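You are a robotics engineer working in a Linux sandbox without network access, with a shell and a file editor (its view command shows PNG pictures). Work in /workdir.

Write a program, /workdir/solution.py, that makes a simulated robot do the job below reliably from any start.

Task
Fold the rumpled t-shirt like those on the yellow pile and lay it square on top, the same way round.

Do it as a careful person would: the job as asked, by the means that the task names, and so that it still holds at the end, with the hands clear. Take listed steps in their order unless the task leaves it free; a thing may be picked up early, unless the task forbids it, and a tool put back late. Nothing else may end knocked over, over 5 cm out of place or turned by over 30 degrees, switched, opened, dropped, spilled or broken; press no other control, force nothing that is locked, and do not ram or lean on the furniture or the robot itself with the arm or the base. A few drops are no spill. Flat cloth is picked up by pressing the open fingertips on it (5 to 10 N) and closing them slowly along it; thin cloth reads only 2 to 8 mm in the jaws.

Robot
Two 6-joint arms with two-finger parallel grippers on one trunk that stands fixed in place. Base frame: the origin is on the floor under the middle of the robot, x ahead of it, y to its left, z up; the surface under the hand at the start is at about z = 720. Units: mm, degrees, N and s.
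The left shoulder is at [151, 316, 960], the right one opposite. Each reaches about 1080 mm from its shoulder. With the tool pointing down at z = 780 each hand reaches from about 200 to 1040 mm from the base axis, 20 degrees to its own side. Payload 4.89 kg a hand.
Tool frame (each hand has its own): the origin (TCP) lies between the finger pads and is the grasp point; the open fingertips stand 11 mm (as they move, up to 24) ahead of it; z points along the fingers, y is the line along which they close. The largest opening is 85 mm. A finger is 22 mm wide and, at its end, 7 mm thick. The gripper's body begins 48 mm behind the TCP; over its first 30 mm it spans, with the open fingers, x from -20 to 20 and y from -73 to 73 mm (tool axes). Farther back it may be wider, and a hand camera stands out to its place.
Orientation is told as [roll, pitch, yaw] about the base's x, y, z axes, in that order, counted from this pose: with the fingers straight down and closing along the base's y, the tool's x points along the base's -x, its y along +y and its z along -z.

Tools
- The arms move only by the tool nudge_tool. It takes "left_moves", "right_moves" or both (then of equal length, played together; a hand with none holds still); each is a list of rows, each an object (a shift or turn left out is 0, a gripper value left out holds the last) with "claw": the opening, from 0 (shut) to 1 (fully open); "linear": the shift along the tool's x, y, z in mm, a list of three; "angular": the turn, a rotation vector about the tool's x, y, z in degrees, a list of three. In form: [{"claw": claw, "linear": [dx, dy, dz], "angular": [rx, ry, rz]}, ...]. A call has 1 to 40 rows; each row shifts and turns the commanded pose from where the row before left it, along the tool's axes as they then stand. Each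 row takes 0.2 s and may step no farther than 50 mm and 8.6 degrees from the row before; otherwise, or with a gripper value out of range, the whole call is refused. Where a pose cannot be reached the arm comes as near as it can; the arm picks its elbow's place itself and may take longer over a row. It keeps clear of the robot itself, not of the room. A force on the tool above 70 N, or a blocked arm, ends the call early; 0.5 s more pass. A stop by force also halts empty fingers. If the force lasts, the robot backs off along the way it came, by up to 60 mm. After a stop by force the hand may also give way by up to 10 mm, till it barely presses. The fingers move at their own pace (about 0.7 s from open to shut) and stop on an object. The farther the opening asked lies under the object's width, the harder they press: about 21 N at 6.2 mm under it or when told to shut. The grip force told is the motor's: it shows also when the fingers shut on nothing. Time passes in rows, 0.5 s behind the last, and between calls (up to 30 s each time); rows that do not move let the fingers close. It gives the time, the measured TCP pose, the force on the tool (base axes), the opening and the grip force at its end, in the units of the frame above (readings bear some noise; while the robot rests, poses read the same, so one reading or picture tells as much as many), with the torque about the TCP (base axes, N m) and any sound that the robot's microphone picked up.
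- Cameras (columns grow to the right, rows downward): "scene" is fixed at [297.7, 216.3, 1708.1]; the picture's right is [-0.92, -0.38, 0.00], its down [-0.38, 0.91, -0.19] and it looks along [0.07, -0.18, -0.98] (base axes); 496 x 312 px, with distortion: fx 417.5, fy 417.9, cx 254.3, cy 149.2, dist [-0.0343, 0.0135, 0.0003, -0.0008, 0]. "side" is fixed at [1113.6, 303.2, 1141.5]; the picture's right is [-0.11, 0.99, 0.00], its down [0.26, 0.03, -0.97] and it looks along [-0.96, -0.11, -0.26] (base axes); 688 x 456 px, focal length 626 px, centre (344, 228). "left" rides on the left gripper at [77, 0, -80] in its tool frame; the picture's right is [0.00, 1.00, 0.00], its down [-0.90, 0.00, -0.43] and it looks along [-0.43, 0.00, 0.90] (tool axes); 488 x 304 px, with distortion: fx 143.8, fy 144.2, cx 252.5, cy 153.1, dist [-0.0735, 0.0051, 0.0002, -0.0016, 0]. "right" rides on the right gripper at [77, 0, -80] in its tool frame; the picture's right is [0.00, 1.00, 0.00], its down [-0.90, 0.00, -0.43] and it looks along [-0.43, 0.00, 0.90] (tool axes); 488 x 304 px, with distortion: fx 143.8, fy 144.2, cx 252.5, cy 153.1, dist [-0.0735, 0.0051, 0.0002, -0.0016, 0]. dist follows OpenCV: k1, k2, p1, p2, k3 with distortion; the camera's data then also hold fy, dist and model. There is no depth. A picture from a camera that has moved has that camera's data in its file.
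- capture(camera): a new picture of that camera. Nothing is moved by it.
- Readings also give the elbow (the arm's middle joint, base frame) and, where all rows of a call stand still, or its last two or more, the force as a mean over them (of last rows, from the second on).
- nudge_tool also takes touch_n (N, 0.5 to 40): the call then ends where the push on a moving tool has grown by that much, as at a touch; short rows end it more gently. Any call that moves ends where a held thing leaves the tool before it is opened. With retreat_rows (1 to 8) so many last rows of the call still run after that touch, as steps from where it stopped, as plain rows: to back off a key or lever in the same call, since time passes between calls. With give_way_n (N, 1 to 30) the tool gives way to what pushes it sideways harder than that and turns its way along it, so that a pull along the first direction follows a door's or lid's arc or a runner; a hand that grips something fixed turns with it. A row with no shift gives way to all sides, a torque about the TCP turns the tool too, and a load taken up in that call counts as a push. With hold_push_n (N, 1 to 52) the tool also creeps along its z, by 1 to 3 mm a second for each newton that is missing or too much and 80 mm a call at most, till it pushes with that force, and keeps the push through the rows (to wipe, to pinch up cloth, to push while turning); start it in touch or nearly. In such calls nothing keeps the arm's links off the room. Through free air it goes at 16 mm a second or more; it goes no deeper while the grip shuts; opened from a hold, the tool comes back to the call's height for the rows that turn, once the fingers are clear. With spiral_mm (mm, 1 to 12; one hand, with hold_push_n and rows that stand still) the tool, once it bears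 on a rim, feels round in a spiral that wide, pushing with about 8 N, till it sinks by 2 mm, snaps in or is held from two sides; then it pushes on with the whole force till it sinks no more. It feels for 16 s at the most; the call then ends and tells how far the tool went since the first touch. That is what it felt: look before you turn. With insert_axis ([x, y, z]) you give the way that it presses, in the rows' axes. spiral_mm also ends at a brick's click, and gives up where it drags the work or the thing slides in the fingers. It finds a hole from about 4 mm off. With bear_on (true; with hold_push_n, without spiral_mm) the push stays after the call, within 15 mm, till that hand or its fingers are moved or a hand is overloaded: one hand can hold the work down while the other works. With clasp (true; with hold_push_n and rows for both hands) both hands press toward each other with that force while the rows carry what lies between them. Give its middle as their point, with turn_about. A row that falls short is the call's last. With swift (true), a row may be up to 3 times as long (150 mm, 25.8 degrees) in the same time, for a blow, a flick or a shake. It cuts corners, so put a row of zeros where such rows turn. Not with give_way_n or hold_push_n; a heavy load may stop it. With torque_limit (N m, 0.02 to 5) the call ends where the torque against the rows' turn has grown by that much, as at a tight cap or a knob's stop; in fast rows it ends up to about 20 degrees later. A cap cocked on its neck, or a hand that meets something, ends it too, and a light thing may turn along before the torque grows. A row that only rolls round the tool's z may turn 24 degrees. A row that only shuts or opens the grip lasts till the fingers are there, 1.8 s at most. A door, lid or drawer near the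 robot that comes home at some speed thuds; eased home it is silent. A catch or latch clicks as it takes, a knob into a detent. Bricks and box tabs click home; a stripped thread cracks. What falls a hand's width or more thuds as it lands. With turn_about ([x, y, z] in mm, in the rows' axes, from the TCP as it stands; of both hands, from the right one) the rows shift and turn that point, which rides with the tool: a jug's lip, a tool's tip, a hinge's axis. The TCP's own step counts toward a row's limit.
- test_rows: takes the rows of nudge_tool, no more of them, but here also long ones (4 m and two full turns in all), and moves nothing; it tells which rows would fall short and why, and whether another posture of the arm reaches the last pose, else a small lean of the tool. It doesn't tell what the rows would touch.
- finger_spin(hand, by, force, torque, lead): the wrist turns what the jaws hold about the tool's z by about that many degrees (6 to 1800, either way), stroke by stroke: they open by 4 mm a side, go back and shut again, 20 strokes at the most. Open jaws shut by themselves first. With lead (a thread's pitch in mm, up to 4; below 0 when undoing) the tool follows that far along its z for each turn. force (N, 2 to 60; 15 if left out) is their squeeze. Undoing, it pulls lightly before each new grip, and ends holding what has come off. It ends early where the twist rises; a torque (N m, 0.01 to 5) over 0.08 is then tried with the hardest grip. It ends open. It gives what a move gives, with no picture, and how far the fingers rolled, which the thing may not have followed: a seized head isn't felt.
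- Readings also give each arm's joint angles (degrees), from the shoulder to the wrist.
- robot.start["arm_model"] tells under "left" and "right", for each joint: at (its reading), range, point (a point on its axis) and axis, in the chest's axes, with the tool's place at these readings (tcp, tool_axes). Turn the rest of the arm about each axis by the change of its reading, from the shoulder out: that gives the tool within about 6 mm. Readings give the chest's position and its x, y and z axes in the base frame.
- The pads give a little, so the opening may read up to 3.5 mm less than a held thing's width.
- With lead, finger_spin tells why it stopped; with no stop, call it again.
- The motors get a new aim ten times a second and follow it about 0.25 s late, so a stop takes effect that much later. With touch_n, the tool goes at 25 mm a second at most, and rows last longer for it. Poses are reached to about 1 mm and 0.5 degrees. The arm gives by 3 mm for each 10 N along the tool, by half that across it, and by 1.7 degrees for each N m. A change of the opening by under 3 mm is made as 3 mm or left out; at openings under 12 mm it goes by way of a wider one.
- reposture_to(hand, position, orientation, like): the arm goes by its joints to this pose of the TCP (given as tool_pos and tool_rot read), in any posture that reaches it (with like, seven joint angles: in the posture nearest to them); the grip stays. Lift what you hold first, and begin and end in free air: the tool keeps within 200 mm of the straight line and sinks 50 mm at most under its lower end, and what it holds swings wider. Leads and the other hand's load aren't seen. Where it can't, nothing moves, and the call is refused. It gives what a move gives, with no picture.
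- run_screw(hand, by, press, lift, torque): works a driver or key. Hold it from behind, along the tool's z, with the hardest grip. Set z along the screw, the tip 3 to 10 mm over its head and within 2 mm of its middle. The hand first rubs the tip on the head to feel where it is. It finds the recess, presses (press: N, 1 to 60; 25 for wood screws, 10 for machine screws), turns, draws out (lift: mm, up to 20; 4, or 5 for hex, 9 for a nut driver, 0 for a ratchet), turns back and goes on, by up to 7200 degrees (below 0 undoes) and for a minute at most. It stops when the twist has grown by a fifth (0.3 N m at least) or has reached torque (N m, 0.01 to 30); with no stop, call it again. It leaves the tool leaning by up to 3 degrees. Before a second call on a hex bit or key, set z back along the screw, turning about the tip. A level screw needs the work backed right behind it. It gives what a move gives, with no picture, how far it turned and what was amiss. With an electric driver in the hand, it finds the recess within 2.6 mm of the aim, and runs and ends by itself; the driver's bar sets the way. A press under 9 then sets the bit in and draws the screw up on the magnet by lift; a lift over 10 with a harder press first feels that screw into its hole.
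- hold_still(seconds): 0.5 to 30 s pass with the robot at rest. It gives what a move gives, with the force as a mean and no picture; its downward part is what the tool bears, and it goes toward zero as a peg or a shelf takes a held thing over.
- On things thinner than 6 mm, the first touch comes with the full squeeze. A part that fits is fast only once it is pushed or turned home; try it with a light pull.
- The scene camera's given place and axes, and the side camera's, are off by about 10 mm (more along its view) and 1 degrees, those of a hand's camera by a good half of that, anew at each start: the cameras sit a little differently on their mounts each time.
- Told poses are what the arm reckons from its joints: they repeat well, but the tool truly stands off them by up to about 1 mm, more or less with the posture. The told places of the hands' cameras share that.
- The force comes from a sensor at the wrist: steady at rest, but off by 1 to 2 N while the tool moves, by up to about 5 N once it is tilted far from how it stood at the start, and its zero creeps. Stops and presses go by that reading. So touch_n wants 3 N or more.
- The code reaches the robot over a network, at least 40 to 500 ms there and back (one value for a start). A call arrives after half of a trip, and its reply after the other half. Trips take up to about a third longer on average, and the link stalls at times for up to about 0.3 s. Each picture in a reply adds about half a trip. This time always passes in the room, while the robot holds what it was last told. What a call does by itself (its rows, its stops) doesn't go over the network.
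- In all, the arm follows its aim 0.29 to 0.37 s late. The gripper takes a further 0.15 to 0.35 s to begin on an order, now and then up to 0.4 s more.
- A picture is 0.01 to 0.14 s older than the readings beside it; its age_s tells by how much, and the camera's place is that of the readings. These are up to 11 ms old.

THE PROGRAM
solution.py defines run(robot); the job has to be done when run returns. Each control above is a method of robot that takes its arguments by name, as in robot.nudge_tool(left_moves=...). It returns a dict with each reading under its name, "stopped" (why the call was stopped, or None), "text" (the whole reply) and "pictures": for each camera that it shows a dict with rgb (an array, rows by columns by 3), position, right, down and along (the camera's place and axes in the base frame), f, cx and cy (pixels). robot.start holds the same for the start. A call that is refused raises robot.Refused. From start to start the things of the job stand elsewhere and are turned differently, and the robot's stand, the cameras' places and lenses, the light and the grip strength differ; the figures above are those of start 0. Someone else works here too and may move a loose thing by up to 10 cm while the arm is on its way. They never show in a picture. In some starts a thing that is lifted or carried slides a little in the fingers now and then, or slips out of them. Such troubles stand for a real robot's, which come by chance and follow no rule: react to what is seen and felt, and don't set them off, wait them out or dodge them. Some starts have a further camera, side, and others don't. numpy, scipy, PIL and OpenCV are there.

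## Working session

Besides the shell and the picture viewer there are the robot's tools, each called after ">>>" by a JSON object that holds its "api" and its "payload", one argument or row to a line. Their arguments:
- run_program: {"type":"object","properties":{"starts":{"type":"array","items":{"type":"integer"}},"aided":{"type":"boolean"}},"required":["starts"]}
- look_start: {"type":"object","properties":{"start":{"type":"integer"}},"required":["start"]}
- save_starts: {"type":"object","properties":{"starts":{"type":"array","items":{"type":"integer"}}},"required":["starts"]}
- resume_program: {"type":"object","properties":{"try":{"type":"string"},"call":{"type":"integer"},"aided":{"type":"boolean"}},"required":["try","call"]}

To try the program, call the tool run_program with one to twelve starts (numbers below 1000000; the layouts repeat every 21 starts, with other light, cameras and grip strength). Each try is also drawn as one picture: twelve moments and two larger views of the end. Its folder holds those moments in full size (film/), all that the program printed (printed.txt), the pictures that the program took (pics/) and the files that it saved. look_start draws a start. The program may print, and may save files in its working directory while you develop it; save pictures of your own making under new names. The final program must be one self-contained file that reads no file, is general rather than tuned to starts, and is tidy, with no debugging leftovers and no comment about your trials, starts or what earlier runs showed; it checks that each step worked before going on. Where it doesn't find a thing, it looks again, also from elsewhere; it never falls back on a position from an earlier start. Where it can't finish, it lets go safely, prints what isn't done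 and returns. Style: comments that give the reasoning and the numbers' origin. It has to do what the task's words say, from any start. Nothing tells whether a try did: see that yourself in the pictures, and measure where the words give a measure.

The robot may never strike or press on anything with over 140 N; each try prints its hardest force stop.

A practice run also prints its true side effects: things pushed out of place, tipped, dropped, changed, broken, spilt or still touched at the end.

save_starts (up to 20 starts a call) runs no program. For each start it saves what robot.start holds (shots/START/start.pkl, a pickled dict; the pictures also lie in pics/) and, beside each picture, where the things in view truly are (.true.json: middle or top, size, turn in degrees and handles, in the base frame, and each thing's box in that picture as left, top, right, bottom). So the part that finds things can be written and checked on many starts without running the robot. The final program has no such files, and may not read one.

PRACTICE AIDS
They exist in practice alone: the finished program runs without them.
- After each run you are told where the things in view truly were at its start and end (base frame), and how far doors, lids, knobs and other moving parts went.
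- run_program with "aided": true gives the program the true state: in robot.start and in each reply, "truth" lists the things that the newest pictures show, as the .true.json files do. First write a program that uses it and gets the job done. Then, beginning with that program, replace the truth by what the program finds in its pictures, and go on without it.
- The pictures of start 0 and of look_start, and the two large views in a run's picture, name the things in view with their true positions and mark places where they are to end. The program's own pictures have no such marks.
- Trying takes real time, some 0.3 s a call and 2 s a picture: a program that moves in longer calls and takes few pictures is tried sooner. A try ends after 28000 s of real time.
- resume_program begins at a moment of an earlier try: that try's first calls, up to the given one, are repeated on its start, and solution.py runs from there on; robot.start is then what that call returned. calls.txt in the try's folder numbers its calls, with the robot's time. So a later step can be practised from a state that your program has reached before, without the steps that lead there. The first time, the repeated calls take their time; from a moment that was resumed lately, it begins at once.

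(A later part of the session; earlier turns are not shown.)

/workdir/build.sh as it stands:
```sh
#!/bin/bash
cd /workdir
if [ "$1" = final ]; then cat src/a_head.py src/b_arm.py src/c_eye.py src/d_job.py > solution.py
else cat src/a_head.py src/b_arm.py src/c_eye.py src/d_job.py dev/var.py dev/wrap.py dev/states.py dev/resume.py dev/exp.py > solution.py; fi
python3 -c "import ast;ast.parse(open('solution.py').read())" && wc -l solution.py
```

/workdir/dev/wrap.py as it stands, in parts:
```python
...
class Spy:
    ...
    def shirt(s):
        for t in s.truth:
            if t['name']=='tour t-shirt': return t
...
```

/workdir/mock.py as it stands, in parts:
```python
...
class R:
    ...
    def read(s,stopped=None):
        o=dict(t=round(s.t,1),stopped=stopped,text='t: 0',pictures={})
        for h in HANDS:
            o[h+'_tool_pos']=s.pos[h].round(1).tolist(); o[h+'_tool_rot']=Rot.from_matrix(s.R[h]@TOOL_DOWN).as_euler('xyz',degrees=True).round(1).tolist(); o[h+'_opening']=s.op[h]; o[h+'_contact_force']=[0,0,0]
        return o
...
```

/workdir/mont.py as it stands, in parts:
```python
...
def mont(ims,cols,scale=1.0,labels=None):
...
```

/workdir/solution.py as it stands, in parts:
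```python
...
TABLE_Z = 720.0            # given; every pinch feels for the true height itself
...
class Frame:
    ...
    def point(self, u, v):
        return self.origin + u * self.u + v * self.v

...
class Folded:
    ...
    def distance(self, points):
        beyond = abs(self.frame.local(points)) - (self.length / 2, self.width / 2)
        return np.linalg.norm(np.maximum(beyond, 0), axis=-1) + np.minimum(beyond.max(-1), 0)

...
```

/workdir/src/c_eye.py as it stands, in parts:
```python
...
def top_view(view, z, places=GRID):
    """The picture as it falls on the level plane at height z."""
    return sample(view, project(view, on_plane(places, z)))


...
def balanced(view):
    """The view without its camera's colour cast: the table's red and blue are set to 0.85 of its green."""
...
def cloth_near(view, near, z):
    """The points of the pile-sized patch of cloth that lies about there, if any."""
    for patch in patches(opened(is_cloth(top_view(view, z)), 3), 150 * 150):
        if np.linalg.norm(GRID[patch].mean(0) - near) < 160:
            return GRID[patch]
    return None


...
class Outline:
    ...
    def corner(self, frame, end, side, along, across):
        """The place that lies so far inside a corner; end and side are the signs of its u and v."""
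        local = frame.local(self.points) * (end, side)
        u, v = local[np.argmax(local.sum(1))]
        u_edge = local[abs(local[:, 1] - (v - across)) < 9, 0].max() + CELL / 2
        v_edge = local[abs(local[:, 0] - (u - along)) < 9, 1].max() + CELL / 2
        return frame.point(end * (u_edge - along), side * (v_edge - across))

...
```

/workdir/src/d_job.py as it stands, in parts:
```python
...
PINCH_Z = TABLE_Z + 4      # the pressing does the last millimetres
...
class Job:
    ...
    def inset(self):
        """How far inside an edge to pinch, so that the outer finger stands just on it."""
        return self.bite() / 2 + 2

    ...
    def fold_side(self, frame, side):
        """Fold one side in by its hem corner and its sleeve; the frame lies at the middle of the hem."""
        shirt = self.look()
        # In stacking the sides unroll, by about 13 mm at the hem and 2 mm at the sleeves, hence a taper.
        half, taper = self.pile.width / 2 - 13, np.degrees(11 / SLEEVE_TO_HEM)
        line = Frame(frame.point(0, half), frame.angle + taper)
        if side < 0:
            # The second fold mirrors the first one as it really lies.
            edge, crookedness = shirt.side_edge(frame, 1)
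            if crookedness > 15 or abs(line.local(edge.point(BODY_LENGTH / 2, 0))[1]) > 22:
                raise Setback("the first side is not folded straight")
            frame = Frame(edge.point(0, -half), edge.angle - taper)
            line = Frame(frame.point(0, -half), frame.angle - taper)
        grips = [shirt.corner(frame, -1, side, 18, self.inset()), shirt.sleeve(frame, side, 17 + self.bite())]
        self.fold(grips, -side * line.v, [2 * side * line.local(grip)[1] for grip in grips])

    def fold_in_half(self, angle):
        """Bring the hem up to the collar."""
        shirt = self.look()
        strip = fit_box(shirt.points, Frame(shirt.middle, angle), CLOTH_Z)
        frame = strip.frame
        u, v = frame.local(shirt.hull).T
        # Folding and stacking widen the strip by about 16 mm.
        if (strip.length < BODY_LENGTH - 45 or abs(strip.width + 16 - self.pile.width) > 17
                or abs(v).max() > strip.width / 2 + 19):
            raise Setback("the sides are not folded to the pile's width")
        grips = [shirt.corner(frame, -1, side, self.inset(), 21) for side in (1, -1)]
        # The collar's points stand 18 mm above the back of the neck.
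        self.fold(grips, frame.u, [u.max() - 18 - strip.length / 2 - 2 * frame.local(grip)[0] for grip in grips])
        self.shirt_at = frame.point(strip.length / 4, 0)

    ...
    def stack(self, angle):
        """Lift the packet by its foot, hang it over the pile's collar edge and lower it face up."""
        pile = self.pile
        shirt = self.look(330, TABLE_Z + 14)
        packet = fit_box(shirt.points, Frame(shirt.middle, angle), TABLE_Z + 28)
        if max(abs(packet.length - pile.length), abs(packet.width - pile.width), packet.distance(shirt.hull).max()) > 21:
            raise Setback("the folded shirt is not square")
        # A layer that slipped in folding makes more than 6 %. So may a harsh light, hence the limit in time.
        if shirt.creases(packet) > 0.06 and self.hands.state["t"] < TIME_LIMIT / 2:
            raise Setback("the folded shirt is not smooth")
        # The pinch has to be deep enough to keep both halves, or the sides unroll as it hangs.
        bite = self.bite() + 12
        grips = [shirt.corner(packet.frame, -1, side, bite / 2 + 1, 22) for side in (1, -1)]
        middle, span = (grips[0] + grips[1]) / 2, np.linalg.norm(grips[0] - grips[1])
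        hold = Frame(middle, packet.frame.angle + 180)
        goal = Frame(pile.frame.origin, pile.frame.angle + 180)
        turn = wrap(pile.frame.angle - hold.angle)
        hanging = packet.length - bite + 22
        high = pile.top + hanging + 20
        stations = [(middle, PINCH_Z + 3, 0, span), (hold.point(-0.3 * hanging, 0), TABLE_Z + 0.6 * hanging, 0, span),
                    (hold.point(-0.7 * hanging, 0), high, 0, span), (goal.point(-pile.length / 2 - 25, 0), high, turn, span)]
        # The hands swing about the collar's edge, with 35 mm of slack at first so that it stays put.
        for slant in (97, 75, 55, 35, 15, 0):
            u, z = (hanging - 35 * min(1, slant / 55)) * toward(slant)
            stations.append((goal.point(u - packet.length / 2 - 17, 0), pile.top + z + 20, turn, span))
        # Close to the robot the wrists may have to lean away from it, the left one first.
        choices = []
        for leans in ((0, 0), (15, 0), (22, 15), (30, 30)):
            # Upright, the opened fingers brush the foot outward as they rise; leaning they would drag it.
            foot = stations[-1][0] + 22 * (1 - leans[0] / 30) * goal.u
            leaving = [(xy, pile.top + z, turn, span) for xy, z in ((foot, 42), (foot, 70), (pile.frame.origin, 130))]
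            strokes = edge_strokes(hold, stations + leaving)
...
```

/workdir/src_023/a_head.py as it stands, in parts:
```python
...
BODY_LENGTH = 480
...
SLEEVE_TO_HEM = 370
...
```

```bash
cd /workdir; grep -H "<fault_on_pile>" runs/02[23]_*/log.txt | sed 's/runs.//; s/.log.txt://; s/.h,agree.*right.,//' | cut -c1-200; cat t_lat.py | head -30
```

```text
022_start168  <fault_on_pile> (None,  [34.0, 0.92, 0.73, -9.63, 15.08, 6.0, 9.77, 6.86, 8.67, -2.03])
022_start171  <fault_on_pile> ('the shirt does not lie square on the pile',  [36.0, 0.89, 0.74, -31.38, 7.71, 8.0, -6.17, 22.28, 8.29, 0.36])
022_start171  <fault_on_pile> (None,  [36.0, 0.9, 0.68, -0.35, 1.97, 10.0, 15.93, 5.05, 4.39, -0.73])
022_start172  <fault_on_pile> (None,  [38.0, 0.93, 0.77, -8.12, 1.44, 4.0, 12.97, 4.87, 4.85, 12.54])
022_start173  <fault_on_pile> (None,  [30.0, 0.87, 0.77, -4.0, 0.0, 0.0, 24.53, 6.76, 4.67, 4.49])
022_start176  <fault_on_pile> (None,  [30.0, 0.76, 0.76, -5.79, -6.21, 2.0, 17.14, 1.49, 13.2, 12.0])
022_start177  <fault_on_pile> (None,  [34.0, 0.85, 0.74, 5.79, 6.21, 2.0, 23.89, -0.59, 12.13, 8.5])
022_start182  <fault_on_pile> (None,  [30.0, 0.95, 0.75, -10.78, 6.91, 6.0, 6.97, 3.31, 10.59, -0.2])
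022_start184  <fault_on_pile> (None,  [34.0, 0.92, 0.72, -6.0, 16.0, 0.0, 14.67, 10.07, -0.26, 5.28])
022_start193  <fault_on_pile> (None,  [26.0, 0.94, 0.79, -12.81, 11.13, 4.0, 3.33, 16.18, 2.68, 4.13])
022_start197  <fault_on_pile> ('the shirt does not lie square on the pile',  [32.0, 0.91, 0.79, -5.86, 17.48, 6.0, 18.5, -2.76, 5.35, 9.15])
022_start197  <fault_on_pile> ('the shirt does not lie square on the pile',  [32.0, 0.9, 0.79, -5.86, 17.48, 6.0, 19.43, -2.79, 5.81, 8.83])
022_start218  <fault_on_pile> (None,  [32.0, 0.84, 0.78, -6.35, 9.78, 2.0, 14.24, 3.74, 15.15, 7.66])
023_start234  <fault_on_pile> (None,  [34.0, 0.95, 0.75, -3.86, -4.14, 2.0, 11.15, 3.12, 10.02, 9.3])
023_start235  <fault_on_pile> (None,  [32.0, 0.92, 0.78, 2.63, -17.92, 2.0, 13.45, -5.39, -1.39, 17.87])
023_start236  <fault_on_pile> (None,  [30.0, 0.84, 0.73, 6.28, -16.75, -6.0, 14.57, -7.22, 0.41, 19.45])
023_start238  <fault_on_pile> (None,  [28.0, 0.9, 0.78, -10.67, 9.28, 4.0, 9.76, 5.03, -1.09, 4.17])
023_start239  <fault_on_pile> ('the shirt does not lie square on the pile',  [34.0, 0.86, 0.76, 9.84, -2.69, -4.0, 9.23, -4.58, 14.77, 21.77])
023_start241  <fault_on_pile> (None,  [30.0, 0.94, 0.78, 7.72, -8.27, -2.0, 12.21, 2.65, 4.37, 10.75])
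023_start243  <fault_on_pile> (None,  [34.0, 0.92, 0.76, 2.41, -5.85, 4.0, 12.4, 1.3, 6.92, -6.8])
023_start247  <fault_on_pile> (None,  [36.0, 0.94, 0.79, -22.36, 4.45, 4.0, 0.66, 22.32, 1.32, 1.07])
023_start248  <fault_on_pile> (None,  [34.0, 0.95, 0.75, 1.36, 6.18, 6.0, 10.02, -1.86, 9.37, -5.73])
023_start249  <fault_on_pile> (None,  [30.0, 0.94, 0.69, -15.99, -0.56, 2.0, 11.76, 6.1, 9.16, 6.27])
023_start250  <fault_on_pile> (None,  [34.0, 0.91, 0.7, -12.0, 12.0, 0.0, 10.77, 11.97, 9.73, 0.24])
023_start251  <fault_on_pile> (None,  [34.0, 0.93, 0.78, 2.28, -7.93, 2.0, 16.17, 0.78, -4.25, -0.61])
from t_gate import *
def K(d):
    t=[x for x in d['truth'] if x['name']=='tour t-shirt'][0]; return np.array(t['own_corners']+[t['neck']])
rows=[]
for run in sys.argv[1:]:
    fs=sorted(glob.glob(run+'/look_*.pkl')); tags=[re.search(r'look_\d+_(.*)_(left|right|side|scene)',f)[1] for f in fs]
    for i,f in enumerate(fs):
        if tags[i]=='fold_side' and tags[i-1]=='flatten':
            j=i
            while j<len(fs) and tags[j]!='flatten': j+=1
            seq=list(zip(tags[i:j],fs[i:j])); st=[g for t,g in seq if t=='stack']; fa=[g for t,g in seq if t=='fault_on_pile']; fh=[g for t,g in seq if t=='fold_in_half']
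            if not fa: continue
            d,o=outline(fs[i]); hem=o.hem()
            if not hem: continue
            d1,o1=outline(fh[-1]); s=fit_box(o1.points,Frame(o1.middle,hem.angle),722); k1=s.frame.local(K(d1)[:,:2]); l=s.frame.local(o1.points)
            us=np.array([-215,0,130]); w1=edge_profile(l,1,1,us)-edge_profile(l,1,-1,us)
            d2,o2=outline(st[-1],TABLE_Z+14); p=fit_box(o2.points,Frame(o2.middle,hem.angle),748); k2=p.frame.local(K(d2)[:,:2]); l=p.frame.local(o2.points)
            vs=np.linspace(-75,75,12); foot=np.degrees(slope_of(vs,edge_profile(l,0,-1,vs)))
            d3=pickle.load(open(fa[1],'rb')); P=Frame(*d3['pile'][:2]); k3=P.local(K(d3)[:,:2])
            pts=cloth_near(d3['p'],P.origin,788); l3=np.sort(P.local(pts),0); W=l3[-10,1]-l3[10,1]
            r=(*w1,abs(k1[0,1]-k1[1,1]),abs(k2[0,1]-k2[1,1]),abs(k3[0,1]-k3[1,1]),W,k1[4,1],-k2[4,1],k3[4,1],-k2[:2,1].mean(),k3[:2,1].mean(),foot,wrap(P.angle),k3[4,0],p.length)
            rows.append(r); print(run[5:].replace('start','s').ljust(9),'strip w %3.0f %3.0f %3.0f | sepH %3.0f %3.0f %3.0f W %3.0f | neck v %3.0f %3.0f %3.0f | hem v %3.0f %3.0f | foot %4.1f pile %3.0f neck u %3.0f len %3.0f'%r)
R=np.array(rows); print(R.mean(0).round(1)); print(R.std(0).round(1)); np.set_printoptions(linewidth=200); C=np.corrcoef(R.T).round(2); print('sepH',C[5]); print('W',C[6]); print('neck',C[9]); print('hem',C[11]); print('neck u',C[14])
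```

```bash
cd /workdir; python3 - <<'E'
def sub(f,a,b):
    s=open(f).read(); assert s.count(a)==1,(f,a); open(f,'w').write(s.replace(a,b))
D='src/d_job.py'
sub(D,'''        # In stacking the sides unroll, by about 13 mm at the hem and 2 mm at the sleeves, hence a taper.
        half, taper = self.pile.width / 2 - 13, np.degrees(11 / SLEEVE_TO_HEM)''','''        # In stacking the sides unroll, by about 11 mm at the hem and 3 mm at the sleeves, hence a taper.
        half, taper = self.pile.width / 2 - 11, np.degrees((11 - 3) / SLEEVE_TO_HEM)''')
sub(D,'''        # Folding and stacking widen the strip by about 16 mm.
        if (strip.length < BODY_LENGTH - 45 or abs(strip.width + 16 - self.pile.width) > 17''','''        # Folding and stacking widen the strip by about 16 mm.
        if (strip.length < BODY_LENGTH - 45 or abs(strip.width + 16 - self.pile.width) > 19''')
sub(D,'''        grips = [shirt.corner(frame, -1, side, self.inset(), 21) for side in (1, -1)]
''','''        left, right = (shirt.corner(frame, -1, side, self.inset(), 24) for side in (1, -1))
        # The arms clear each other only with the hands 124 mm apart.
        outward = max(0, 124 - np.linalg.norm(left - right)) / 2 * frame.v
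        grips = [left + outward, right - outward]
''')
E
./build.sh; (timeout 500 bash mockall.sh 0 0 1 2 3 4 5 8 > tmp/m0.txt 2>&1; cat tmp/m0.txt | cut -c1-220)
```

```text
1721 solution.py
== 0 0
273 None [24.0, 1.0, 0.94, -20.0, 8.0, 0.0, 0.94, 0.59, 0.58, 0.13]
cpu 10.3 t 280
301 294 267 221 221 76 76 61 61 99 51 68 56  ([725,50], 0) ([560,315], 90) ([550,-225], -90) ([725,40], 0) ([550,318], 90) ([738,110], 0)
== 1 0
273 None [26.0, 1.0, 0.95, -20.0, 8.0, 0.0, 1.43, 1.31, 1.31, 1.19]
cpu 10.8 t 280
301 298 253 199 199 67 67 72 72 96 57 68 55  ([735,90], 0) ([540,325], 90) ([540,-185], -90) ([725,70], 0) ([540,288], 90) ([758,90], 0)
== 2 0
272 None [26.0, 1.0, 0.94, -20.0, 8.0, 0.0, 0.67, 0.86, 0.72, 0.72]
cpu 9.9 t 279
301 308 243 251 251 63 63 58 58 71 48 70 49  ([765,70], 0) ([530,355], 90) ([540,-155], -90) ([755,80], 0) ([540,328], 90) ([754,32], -10)
== 3 0
272 None [24.0, 1.0, 0.94, -20.0, 8.0, 0.0, 0.69, 0.82, 0.56, 0.56]
cpu 10.0 t 279
301 289 264 210 210 55 55 93 93 106 118 70 49  ([725,20], 0) ([540,295], 90) ([540,-215], -90) ([715,10], 0) ([540,258], 90) ([748,20], 0)
== 4 0
pile [851.  16.] 55
pile [781.  75.] 45
320 None [24.0, 1.0, 0.94, -20.0, 8.0, 0.0, 0.41, 0.41, -1.0, 1.83]
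pile [970. -47.] 70
pile [1071.  -75.] 81
cpu 10.4 t 356
345 293 260 170 170 12 49 49 105 105 54 63 68 51  ([715,-70], 0) ([540,-305], -90) ([540,205], 90) ([725,-70], 0) ([581,147], 95) ([552,-274], -100) ([818,-70], 0)
== 5 0
273 None [24.0, 1.0, 0.94, -20.0, 8.0, 0.0, 0.68, 0.54, 0.48, 0.51]
cpu 9.6 t 280
301 294 260 216 216 63 63 81 81 100 65 68 62  ([735,40], 0) ([550,315], 90) ([550,-205], -90) ([715,20], 0) ([550,288], 90) ([758,60], 0)
== 8 0
pile [782. -44.] 51
pile [762. -28.] 45
322 None [26.0, 0.99, 0.95, -20.0, 8.0, 0.0, 0.41, -1.0, 0.41, 0.41]
pile [957. -97.] 96
pile [990. -92.] 104
cpu 10.3 t 352
320 301 250 157 157 1 67 67 92 92 57 72 70 55  ([715,-90], 0) ([540,-335], -90) ([540,175], 90) ([715,-90], 0) ([571,137], 95) ([600,-278], -90) ([798,-80], 0)
```

```bash
cd /workdir; grep -l Traceback runs/*/log.txt | tail; ./build.sh final; awk 'length>120{print FILENAME": "FNR": "length}' solution.py; python3 -m pyflakes solution.py 2>/dev/null; grep -n -i "trial\|earlier\|start [0-9]\|debug\|truth\|pickle\|open(" solution.py; python3 - <<'E'
import ast,re
s=open('/workdir/solution.py').read(); t=ast.parse(s)
names=[n.name for n in ast.walk(t) if isinstance(n,(ast.FunctionDef,ast.ClassDef))]+[x.id for n in t.body if isinstance(n,ast.Assign) for x in n.targets if isinstance(x,ast.Name)]
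print([n for n in names if len(re.findall(r'\b'+n+r'\b',s))<2])
E
```

```text
runs/009_start63/log.txt
runs/011_start63/log.txt
runs/015_start4/log.txt
runs/015_start8/log.txt
1556 solution.py
solution.py: 1419: 121
solution.py: 1434: 125
['run']
```

```bash
cd /workdir; for f in runs/009_start63 runs/011_start63 runs/015_start4; do grep -A30 Traceback $f/log.txt | grep -E "Error|line" | tail -3; done; python3 - <<'E'
def sub(f,a,b):
    s=open(f).read(); assert s.count(a)==1,(f,a); open(f,'w').write(s.replace(a,b))
D='src/d_job.py'
sub(D,'''        if max(abs(packet.length - pile.length), abs(packet.width - pile.width), packet.distance(shirt.hull).max()) > 21:
''','''        sticking_out = packet.distance(shirt.hull).max()
        if max(abs(packet.length - pile.length), abs(packet.width - pile.width), sticking_out) > 21:
''')
sub(D,'''        stations = [(middle, PINCH_Z + 3, 0, span), (hold.point(-0.3 * hanging, 0), TABLE_Z + 0.6 * hanging, 0, span),
                    (hold.point(-0.7 * hanging, 0), high, 0, span), (goal.point(-pile.length / 2 - 25, 0), high, turn, span)]
''','''        stations = [(middle, PINCH_Z + 3, 0, span),
                    (hold.point(-0.3 * hanging, 0), TABLE_Z + 0.6 * hanging, 0, span),
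                    (hold.point(-0.7 * hanging, 0), high, 0, span),
                    (goal.point(-pile.length / 2 - 25, 0), high, turn, span)]
''')
E
./build.sh; timeout 200 bash mockall.sh 1 7 4 | cut -c1-200; ./build.sh final; awk 'length>120{print FILENAME": "FNR": "length}' solution.py; cp solution.py final_024.py; tail -12 solution.py
```

```text
  File "solution.py", line 988, in take
  File "solution.py", line 1349, in traced
  File "solution.py", line 372, in pinch
  File "solution.py", line 1425, in pat
  File "solution.py", line 1349, in traced
  File "solution.py", line 285, in move
  File "solution.py", line 1224, in slide_pile
  File "solution.py", line 1430, in traced
  File "solution.py", line 285, in move
1724 solution.py
== 7 1
272 None [24.0, 1.0, 0.94, -20.0, 8.0, 0.0, 0.8, 0.88, 0.5, 0.43]
cpu 10.0 t 279
301 289 267 213 213 77 77 61 61 78 55 70 63  ([725,30], 0) ([550,295], 90) ([550,-225], -90) ([715,30], 0) ([530,288], 90) ([734,22], -10)
== 4 1
pile [851.  17.] 55
pile [781.  75.] 45
317 None [24.0, 1.0, 0.95, -20.0, 8.0, 0.0, 0.41, -1.0, 0.41, 0.41]
pile [970. -47.] 69
pile [1071.  -75.] 81
cpu 11.1 t 353
345 293 260 170 170 137 137 128 128 54 63 70 51  ([715,-70], 0) ([540,-305], -90) ([540,205], 90) ([725,-70], 0) ([581,147], 95) ([818,-70], 0)
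1559 solution.py
                return self.hands.travel({h: self.hands.parked(h) for h in HANDS})
            except Setback:
                self.recover()


def run(robot):
    job = Job(robot)
    fault = job.work()
    job.leave()
    if job.home:
        print("Not done: the pile is not back in its place")
    print("Not done: " + fault if fault else "The shirt lies folded on the pile.")
```

>>> {"api": "run_program", "payload": {
  "starts": [252,253,254,255,256,257,258,259,260,261,262,263],
  "aided": false
}}

```text
start 252: the program ran to its end; ended at 330 s after 105 calls; force stops 0; side effects: none; picture: runs/024_start252/film.png
truly, at the start (base frame, mm): tour t-shirt middle [374.0, 290.0, 757.0], its own corners (two of the hem, then the upper outer ends) [[342.0, 212.0, 722.0], [350.0, 305.0, 722.0], [476.0, 278.0, 721.0], [286.0, 255.0, 721.0]], the middle of its top edge [464.0, 356.0, 727.0], 17% lying open
truly, at the end (base frame, mm): tour t-shirt middle [354.0, -328.0, 795.0], its own corners (two of the hem, then the upper outer ends) [[450.0, -263.0, 791.0], [468.0, -334.0, 799.0], [367.0, -313.0, 792.0], [357.0, -364.0, 790.0]], the middle of its top edge [471.0, -281.0, 784.0], 26% lying open; folded tour t-shirt middle [370.0, -327.0, 772.0], turned -76.0 degrees; folded tour t-shirt middle [370.0, -322.0, 751.0], turned -75.0 degrees; folded tour t-shirt middle [377.0, -326.0, 730.0], turned -77.0 degrees
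The shirt lies folded on the pile.

start 253: the program ran to its end; ended at 1046 s after 344 calls; force stops 0; side effects: none; picture: runs/024_start253/film.png
truly, at the start (base frame, mm): tour t-shirt middle [443.0, 213.0, 757.0], its own corners (two of the hem, then the upper outer ends) [[469.0, 132.0, 722.0], [416.0, 208.0, 722.0], [530.0, 268.0, 721.0], [398.0, 129.0, 721.0]], the middle of its top edge [471.0, 320.0, 727.0], 17% lying open; folded tour t-shirt middle [482.0, -341.0, 772.0], turned -91.0 degrees
truly, at the end (base frame, mm): tour t-shirt middle [467.0, -341.0, 796.0], its own corners (two of the hem, then the upper outer ends) [[579.0, -294.0, 789.0], [585.0, -397.0, 787.0], [497.0, -319.0, 793.0], [445.0, -334.0, 798.0]], the middle of its top edge [592.0, -335.0, 784.0], 27% lying open; folded tour t-shirt middle [482.0, -341.0, 772.0], turned -91.0 degrees; folded tour t-shirt middle [480.0, -341.0, 751.0], turned -90.0 degrees; folded tour t-shirt middle [486.0, -349.0, 730.0], turned -93.0 degrees
The shirt lies folded on the pile.

start 254: the program ran to its end; ended at 1530 s after 447 calls; force stops 2, the hardest at 70 N; side effects: none; picture: runs/024_start254/film.png
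truly, at the start (base frame, mm): tour t-shirt middle [391.0, 261.0, 757.0], its own corners (two of the hem, then the upper outer ends) [[372.0, 179.0, 722.0], [365.0, 272.0, 722.0], [494.0, 265.0, 721.0], [310.0, 213.0, 721.0]], the middle of its top edge [469.0, 340.0, 727.0], 17% lying open; folded tour t-shirt middle [483.0, -317.0, 772.0], turned -82.0 degrees; folded tour t-shirt middle [484.0, -311.0, 751.0], turned -80.0 degrees; folded tour t-shirt middle [491.0, -316.0, 730.0], turned -83.0 degrees
truly, at the end (base frame, mm): tour t-shirt middle [486.0, -322.0, 796.0], its own corners (two of the hem, then the upper outer ends) [[578.0, -265.0, 788.0], [590.0, -342.0, 795.0], [525.0, -376.0, 791.0], [533.0, -288.0, 795.0]], the middle of its top edge [610.0, -327.0, 776.0], 29% lying open; folded tour t-shirt middle [483.0, -317.0, 772.0], turned -82.0 degrees; folded tour t-shirt middle [484.0, -311.0, 751.0], turned -80.0 degrees; folded tour t-shirt middle [491.0, -316.0, 730.0], turned -83.0 degrees
The shirt lies folded on the pile.

start 255: the program ran to its end; ended at 874 s after 284 calls; force stops 0; side effects: none; picture: runs/024_start255/film.png
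truly, at the start (base frame, mm): tour t-shirt middle [361.0, 186.0, 757.0], its own corners (two of the hem, then the upper outer ends) [[363.0, 101.0, 722.0], [333.0, 190.0, 722.0], [459.0, 216.0, 721.0], [295.0, 119.0, 721.0]], the middle of its top edge [417.0, 282.0, 727.0], 17% lying open
truly, at the end (base frame, mm): tour t-shirt middle [431.0, -411.0, 795.0], its own corners (two of the hem, then the upper outer ends) [[526.0, -324.0, 792.0], [558.0, -427.0, 787.0], [470.0, -378.0, 801.0], [474.0, -401.0, 791.0]], the middle of its top edge [551.0, -383.0, 786.0], 27% lying open; folded tour t-shirt middle [448.0, -402.0, 772.0], turned -72.0 degrees; folded tour t-shirt middle [447.0, -400.0, 751.0], turned -71.0 degrees; folded tour t-shirt middle [455.0, -401.0, 730.0], turned -74.0 degrees
The shirt lies folded on the pile.

start 256: the program ran to its end; ended at 1346 s after 482 calls; force stops 1, the hardest at 70 N; side effects: ts pile was pushed out of place; picture: runs/024_start256/film.png
truly, at the start (base frame, mm): tour t-shirt middle [527.0, -144.0, 757.0], its own corners (two of the hem, then the upper outer ends) [[612.0, -136.0, 722.0], [526.0, -172.0, 722.0], [491.0, -48.0, 721.0], [599.0, -206.0, 721.0]], the middle of its top edge [428.0, -95.0, 727.0], 17% lying open
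truly, at the end (base frame, mm): tour t-shirt middle [469.0, -124.0, 733.0], its own corners (two of the hem, then the upper outer ends) [[338.0, -136.0, 723.0], [357.0, -164.0, 725.0], [431.0, -124.0, 732.0], [498.0, -125.0, 741.0]], the middle of its top edge [359.0, -132.0, 722.0], 27% lying open; folded tour t-shirt middle [808.0, 118.0, 772.0], turned -44.0 degrees; folded tour t-shirt middle [798.0, 113.0, 751.0], turned -41.0 degrees; folded tour t-shirt middle [802.0, 116.0, 730.0], turned -41.0 degrees
Not done: the pile is not back in its place
Not done: the pile is not where it was

start 257: the program ran to its end; ended at 399 s after 130 calls; force stops 0; side effects: none; picture: runs/024_start257/film.png
truly, at the start (base frame, mm): tour t-shirt middle [449.0, 206.0, 757.0], its own corners (two of the hem, then the upper outer ends) [[416.0, 127.0, 722.0], [426.0, 220.0, 722.0], [551.0, 192.0, 721.0], [361.0, 171.0, 721.0]], the middle of its top edge [540.0, 270.0, 727.0], 17% lying open
truly, at the end (base frame, mm): tour t-shirt middle [513.0, -381.0, 795.0], its own corners (two of the hem, then the upper outer ends) [[652.0, -389.0, 792.0], [590.0, -466.0, 792.0], [571.0, -396.0, 797.0], [519.0, -425.0, 793.0]], the middle of its top edge [613.0, -458.0, 785.0], 27% lying open; folded tour t-shirt middle [525.0, -384.0, 772.0], turned -121.0 degrees; folded tour t-shirt middle [523.0, -379.0, 751.0], turned -120.0 degrees; folded tour t-shirt middle [525.0, -387.0, 730.0], turned -123.0 degrees
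The shirt lies folded on the pile.

start 258: the program ran to its end; ended at 603 s after 203 calls; force stops 0; side effects: none; picture: runs/024_start258/film.png
truly, at the start (base frame, mm): tour t-shirt middle [413.0, 205.0, 757.0], its own corners (two of the hem, then the upper outer ends) [[370.0, 131.0, 722.0], [391.0, 222.0, 722.0], [512.0, 179.0, 721.0], [321.0, 182.0, 721.0]], the middle of its top edge [510.0, 258.0, 727.0], 17% lying open; folded tour t-shirt middle [467.0, -296.0, 772.0], turned -92.0 degrees; folded tour t-shirt middle [464.0, -297.0, 751.0], turned -91.0 degrees; folded tour t-shirt middle [470.0, -305.0, 730.0], turned -94.0 degrees
truly, at the end (base frame, mm): tour t-shirt middle [464.0, -297.0, 795.0], its own corners (two of the hem, then the upper outer ends) [[581.0, -242.0, 791.0], [580.0, -348.0, 787.0], [457.0, -291.0, 803.0], [513.0, -293.0, 791.0]], the middle of its top edge [588.0, -307.0, 786.0], 27% lying open; folded tour t-shirt middle [467.0, -296.0, 772.0], turned -92.0 degrees; folded tour t-shirt middle [464.0, -297.0, 751.0], turned -91.0 degrees; folded tour t-shirt middle [470.0, -305.0, 730.0], turned -94.0 degrees
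The shirt lies folded on the pile.

start 259: the program ran to its end; ended at 319 s after 109 calls; force stops 0; side effects: none; picture: runs/024_start259/film.png
truly, at the start (base frame, mm): tour t-shirt middle [353.0, 209.0, 757.0], its own corners (two of the hem, then the upper outer ends) [[331.0, 127.0, 722.0], [327.0, 220.0, 722.0], [456.0, 209.0, 721.0], [270.0, 163.0, 721.0]], the middle of its top edge [434.0, 284.0, 727.0], 17% lying open
truly, at the end (base frame, mm): tour t-shirt middle [451.0, -364.0, 796.0], its own corners (two of the hem, then the upper outer ends) [[560.0, -396.0, 793.0], [527.0, -460.0, 792.0], [488.0, -360.0, 803.0], [468.0, -402.0, 801.0]], the middle of its top edge [557.0, -429.0, 786.0], 27% lying open; folded tour t-shirt middle [457.0, -363.0, 772.0], turned -121.0 degrees; folded tour t-shirt middle [454.0, -358.0, 751.0], turned -120.0 degrees; folded tour t-shirt middle [457.0, -366.0, 730.0], turned -123.0 degrees
The shirt lies folded on the pile.

start 260: the program ran to its end; ended at 499 s after 211 calls; force stops 0; side effects: none; picture: runs/024_start260/film.png
truly, at the start (base frame, mm): tour t-shirt middle [467.0, -234.0, 757.0], its own corners (two of the hem, then the upper outer ends) [[548.0, -261.0, 722.0], [455.0, -259.0, 722.0], [472.0, -132.0, 721.0], [508.0, -319.0, 721.0]], the middle of its top edge [396.0, -149.0, 727.0], 17% lying open
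truly, at the end (base frame, mm): tour t-shirt middle [591.0, 56.0, 726.0], its own corners (two of the hem, then the upper outer ends) [[455.0, -204.0, 723.0], [791.0, -165.0, 726.0], [792.0, 213.0, 751.0], [343.0, 136.0, 730.0]], the middle of its top edge [568.0, 130.0, 731.0], 81% lying open
Not done: out of reach

start 261: the program ran to its end; ended at 367 s after 121 calls; force stops 0; side effects: none; picture: runs/024_start261/film.png
truly, at the start (base frame, mm): tour t-shirt middle [375.0, 189.0, 757.0], its own corners (two of the hem, then the upper outer ends) [[382.0, 104.0, 722.0], [347.0, 190.0, 722.0], [471.0, 224.0, 721.0], [313.0, 117.0, 721.0]], the middle of its top edge [425.0, 288.0, 727.0], 17% lying open
truly, at the end (base frame, mm): tour t-shirt middle [496.0, -390.0, 795.0], its own corners (two of the hem, then the upper outer ends) [[607.0, -386.0, 794.0], [583.0, -502.0, 790.0], [560.0, -391.0, 797.0], [552.0, -328.0, 804.0]], the middle of its top edge [614.0, -431.0, 781.0], 28% lying open; folded tour t-shirt middle [498.0, -394.0, 772.0], turned -108.0 degrees; folded tour t-shirt middle [495.0, -398.0, 751.0], turned -107.0 degrees; folded tour t-shirt middle [499.0, -403.0, 730.0], turned -110.0 degrees
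The shirt lies folded on the pile.

start 262: the program ran to its end; ended at 372 s after 107 calls; force stops 0; side effects: none; picture: runs/024_start262/film.png
truly, at the start (base frame, mm): tour t-shirt middle [363.0, 360.0, 757.0], its own corners (two of the hem, then the upper outer ends) [[332.0, 282.0, 722.0], [339.0, 374.0, 722.0], [465.0, 349.0, 721.0], [276.0, 325.0, 721.0]], the middle of its top edge [453.0, 426.0, 727.0], 17% lying open; folded tour t-shirt middle [417.0, -288.0, 772.0], turned -90.0 degrees; folded tour t-shirt middle [416.0, -288.0, 751.0], turned -89.0 degrees; folded tour t-shirt middle [421.0, -295.0, 730.0], turned -92.0 degrees
truly, at the end (base frame, mm): tour t-shirt middle [408.0, -283.0, 795.0], its own corners (two of the hem, then the upper outer ends) [[516.0, -242.0, 792.0], [516.0, -330.0, 789.0], [454.0, -254.0, 796.0], [427.0, -333.0, 791.0]], the middle of its top edge [536.0, -270.0, 783.0], 27% lying open; folded tour t-shirt middle [417.0, -288.0, 772.0], turned -90.0 degrees; folded tour t-shirt middle [416.0, -288.0, 751.0], turned -89.0 degrees; folded tour t-shirt middle [421.0, -295.0, 730.0], turned -92.0 degrees
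The shirt lies folded on the pile.

start 263: the program ran to its end; ended at 728 s after 254 calls; force stops 0; side effects: none; picture: runs/024_start263/film.png
truly, at the start (base frame, mm): tour t-shirt middle [399.0, 270.0, 757.0], its own corners (two of the hem, then the upper outer ends) [[392.0, 186.0, 722.0], [372.0, 276.0, 722.0], [500.0, 289.0, 721.0], [325.0, 210.0, 721.0]], the middle of its top edge [465.0, 360.0, 727.0], 17% lying open; folded tour t-shirt middle [485.0, -319.0, 772.0], turned -88.0 degrees; folded tour t-shirt middle [486.0, -316.0, 751.0], turned -87.0 degrees; folded tour t-shirt middle [490.0, -323.0, 730.0], turned -90.0 degrees
truly, at the end (base frame, mm): tour t-shirt middle [471.0, -320.0, 795.0], its own corners (two of the hem, then the upper outer ends) [[563.0, -285.0, 796.0], [574.0, -361.0, 786.0], [503.0, -302.0, 806.0], [471.0, -306.0, 787.0]], the middle of its top edge [605.0, -306.0, 781.0], 28% lying open; folded tour t-shirt middle [485.0, -319.0, 772.0], turned -88.0 degrees; folded tour t-shirt middle [486.0, -316.0, 751.0], turned -87.0 degrees; folded tour t-shirt middle [490.0, -323.0, 730.0], turned -90.0 degrees
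The shirt lies folded on the pile.
```

View /workdir/runs/024_start256/film.png

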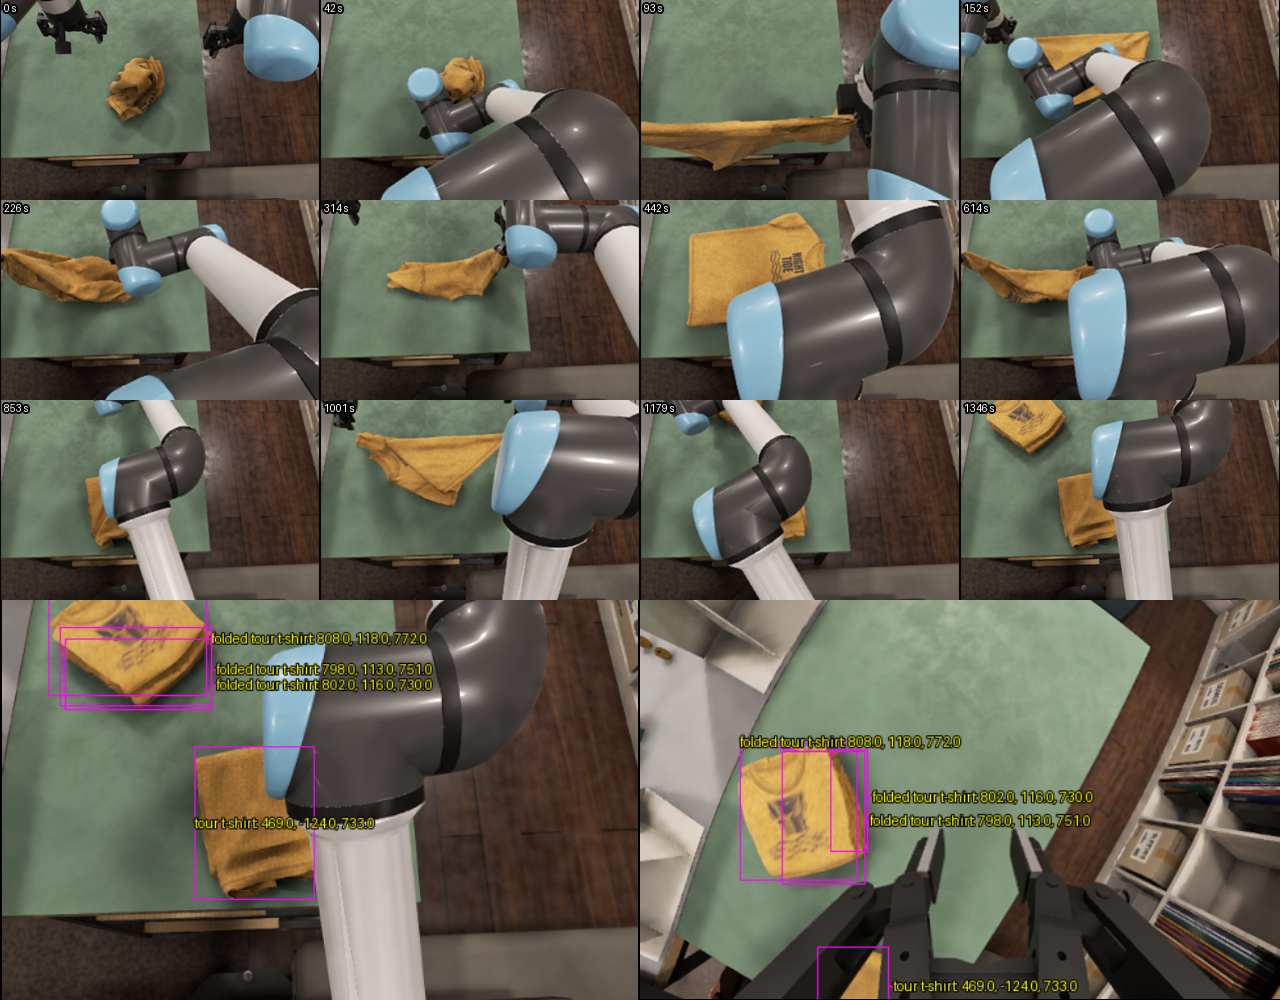

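View /workdir/runs/024_start260/film.png

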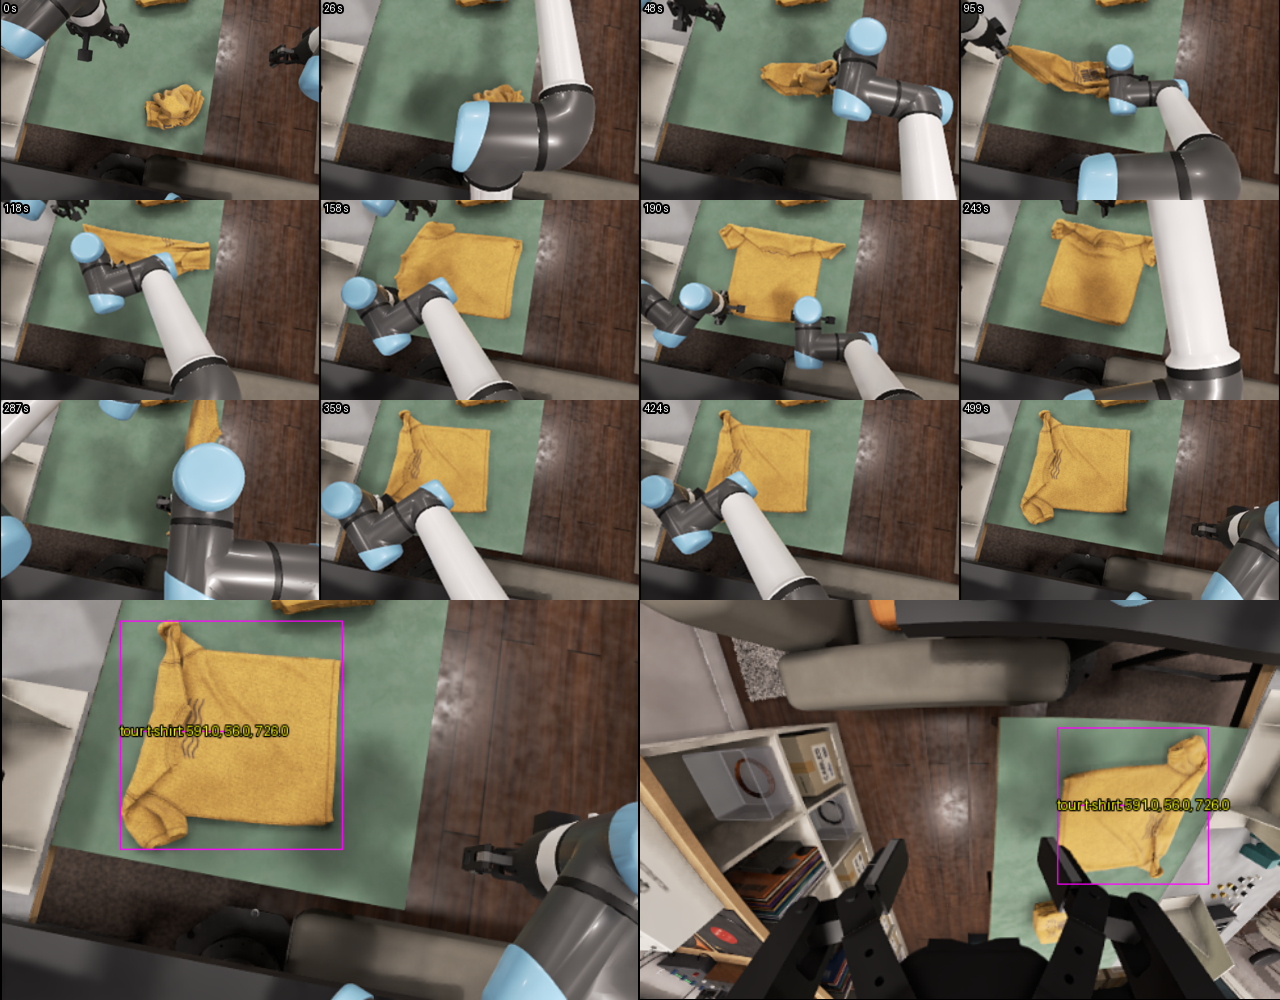

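```bash
cd /workdir; ls runs/024_start260 runs/024_start260/film; ls runs/024_start260/pics | head; ls runs/024_start260/pics | wc -l; head -30 runs/024_start260/calls.txt | cut -c1-250
```

```text
runs/024_start260:
calls.txt
film
film.png
pics
printed.txt
solution.py

runs/024_start260/film:
00_0s.png
01_26s.png
02_48s.png
03_95s.png
04_118s.png
05_158s.png
06_190s.png
07_243s.png
08_287s.png
09_359s.png
10_424s.png
11_499s.png
000_left.json
000_left.png
000_right.json
000_right.png
000_scene.json
000_scene.png
000_side.json
000_side.png
002_left.json
002_left.png
78
1 2.2 s nudge_tool
2 2.2 s capture
3 2.4 s capture
4 5.6 s nudge_tool
5 5.6 s capture
6 5.7 s capture
7 10.6 s nudge_tool
8 10.6 s capture
9 10.7 s capture
10 13.4 s nudge_tool
11 13.4 s capture
12 13.5 s capture
13 20.6 s nudge_tool
14 20.7 s capture
15 26.3 s nudge_tool
16 26.4 s capture
17 31.3 s nudge_tool
18 31.3 s capture
19 34.9 s nudge_tool
20 36.3 s nudge_tool
21 40.0 s nudge_tool
22 48.4 s nudge_tool
23 48.5 s capture
24 51.9 s nudge_tool
25 53.3 s nudge_tool
26 62.4 s nudge_tool
27 65.8 s nudge_tool
28 69.6 s nudge_tool
29 70.5 s nudge_tool
30 71.9 s nudge_tool
```

```bash
cd /workdir; cat > t_end.py <<'E'
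import sys,glob,json,cv2,numpy as np
exec(''.join(open('/workdir/src/'+f).read() for f in('a_head.py','b_arm.py','c_eye.py','d_job.py')))
from mont import mont
def load(f):
    j=json.load(open(f[:-4]+'.json')); v={k:(np.array(x) if isinstance(x,list) else x) for k,x in j.items()}; v['rgb']=cv2.imread(f)[...,::-1].copy(); return v
if __name__=='__main__':
    ims=[];labs=[]
    for run in sys.argv[2:]:
        fs=[f for f in sorted(glob.glob(run+'/pics/*.png')) if f.endswith(('left.png','right.png'))]
        v=load(fs[-1]); c=v['position'][:2]+v['along'][:2]/-v['along'][2]*0
        pts=cloth_near(balanced(v),c,795); c=pts.mean(0) if pts is not None else c
        X,Y=np.meshgrid(np.arange(c[0]+170,c[0]-170,-0.85),np.arange(c[1]+170,c[1]-170,-0.85),indexing='ij')
        ims.append(top_view(v,795,np.stack([X,Y],-1)).clip(0,255).astype(np.uint8)[...,::-1].copy()); labs.append(run[5:])
    cv2.imwrite(sys.argv[1],mont(ims,4,1.0,labs))
E
cat runs/024_start260/pics/002_left.json; python3 t_end.py tmp/e.png runs/024_start25[2345789] runs/024_start26[123]; tail -75 runs/024_start260/calls.txt | awk '{printf "%s:%s%s ", $1,$2,($4=="capture"?"C":"")}'
```

```text
{"position": [485.2, 249.3, 1183.0], "right": [-0.0018, 1.0, -0.0017], "down": [0.9028, 0.0024, 0.4302], "along": [0.4302, -0.0007, -0.9027], "f": 143.8, "cx": 252.5, "cy": 153.1, "fy": 144.2, "dist": [-0.0735, 0.0051, 0.0002, -0.0016, 0], "model": "radial", "age_s": 0.04}137:359.2 138:360.4 139:362.6 140:363.8 141:367.2 142:367.3C 143:371.5 144:372.7 145:374.0 146:375.6 147:376.8 148:380.3 149:380.4C 150:384.8 151:386.0 152:387.4 153:389.1 154:390.3 155:393.7 156:393.7C 157:397.8 158:399.0 159:400.2 160:401.7 161:402.9 162:406.3 163:406.4C 164:410.4 165:411.7 166:412.9 167:414.4 168:415.8 169:419.3 170:419.4C 171:423.7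 172:424.9 173:426.3 174:428.5 175:429.7 176:433.3 177:433.4C 178:437.6 179:438.8 180:439.9 181:441.5 182:442.7 183:446.2 184:446.2C 185:450.4 186:451.6 187:452.7 188:454.3 189:455.4 190:458.8 191:458.9C 192:463.1 193:464.3 194:465.7 195:467.9 196:469.1 197:472.6 198:472.7C 199:477.0 200:478.2 201:479.4 202:481.6 203:482.8 204:486.2 205:486.2C 206:490.3 207:491.5 208:492.7 209:494.2 210:495.4 211:498.8 
```

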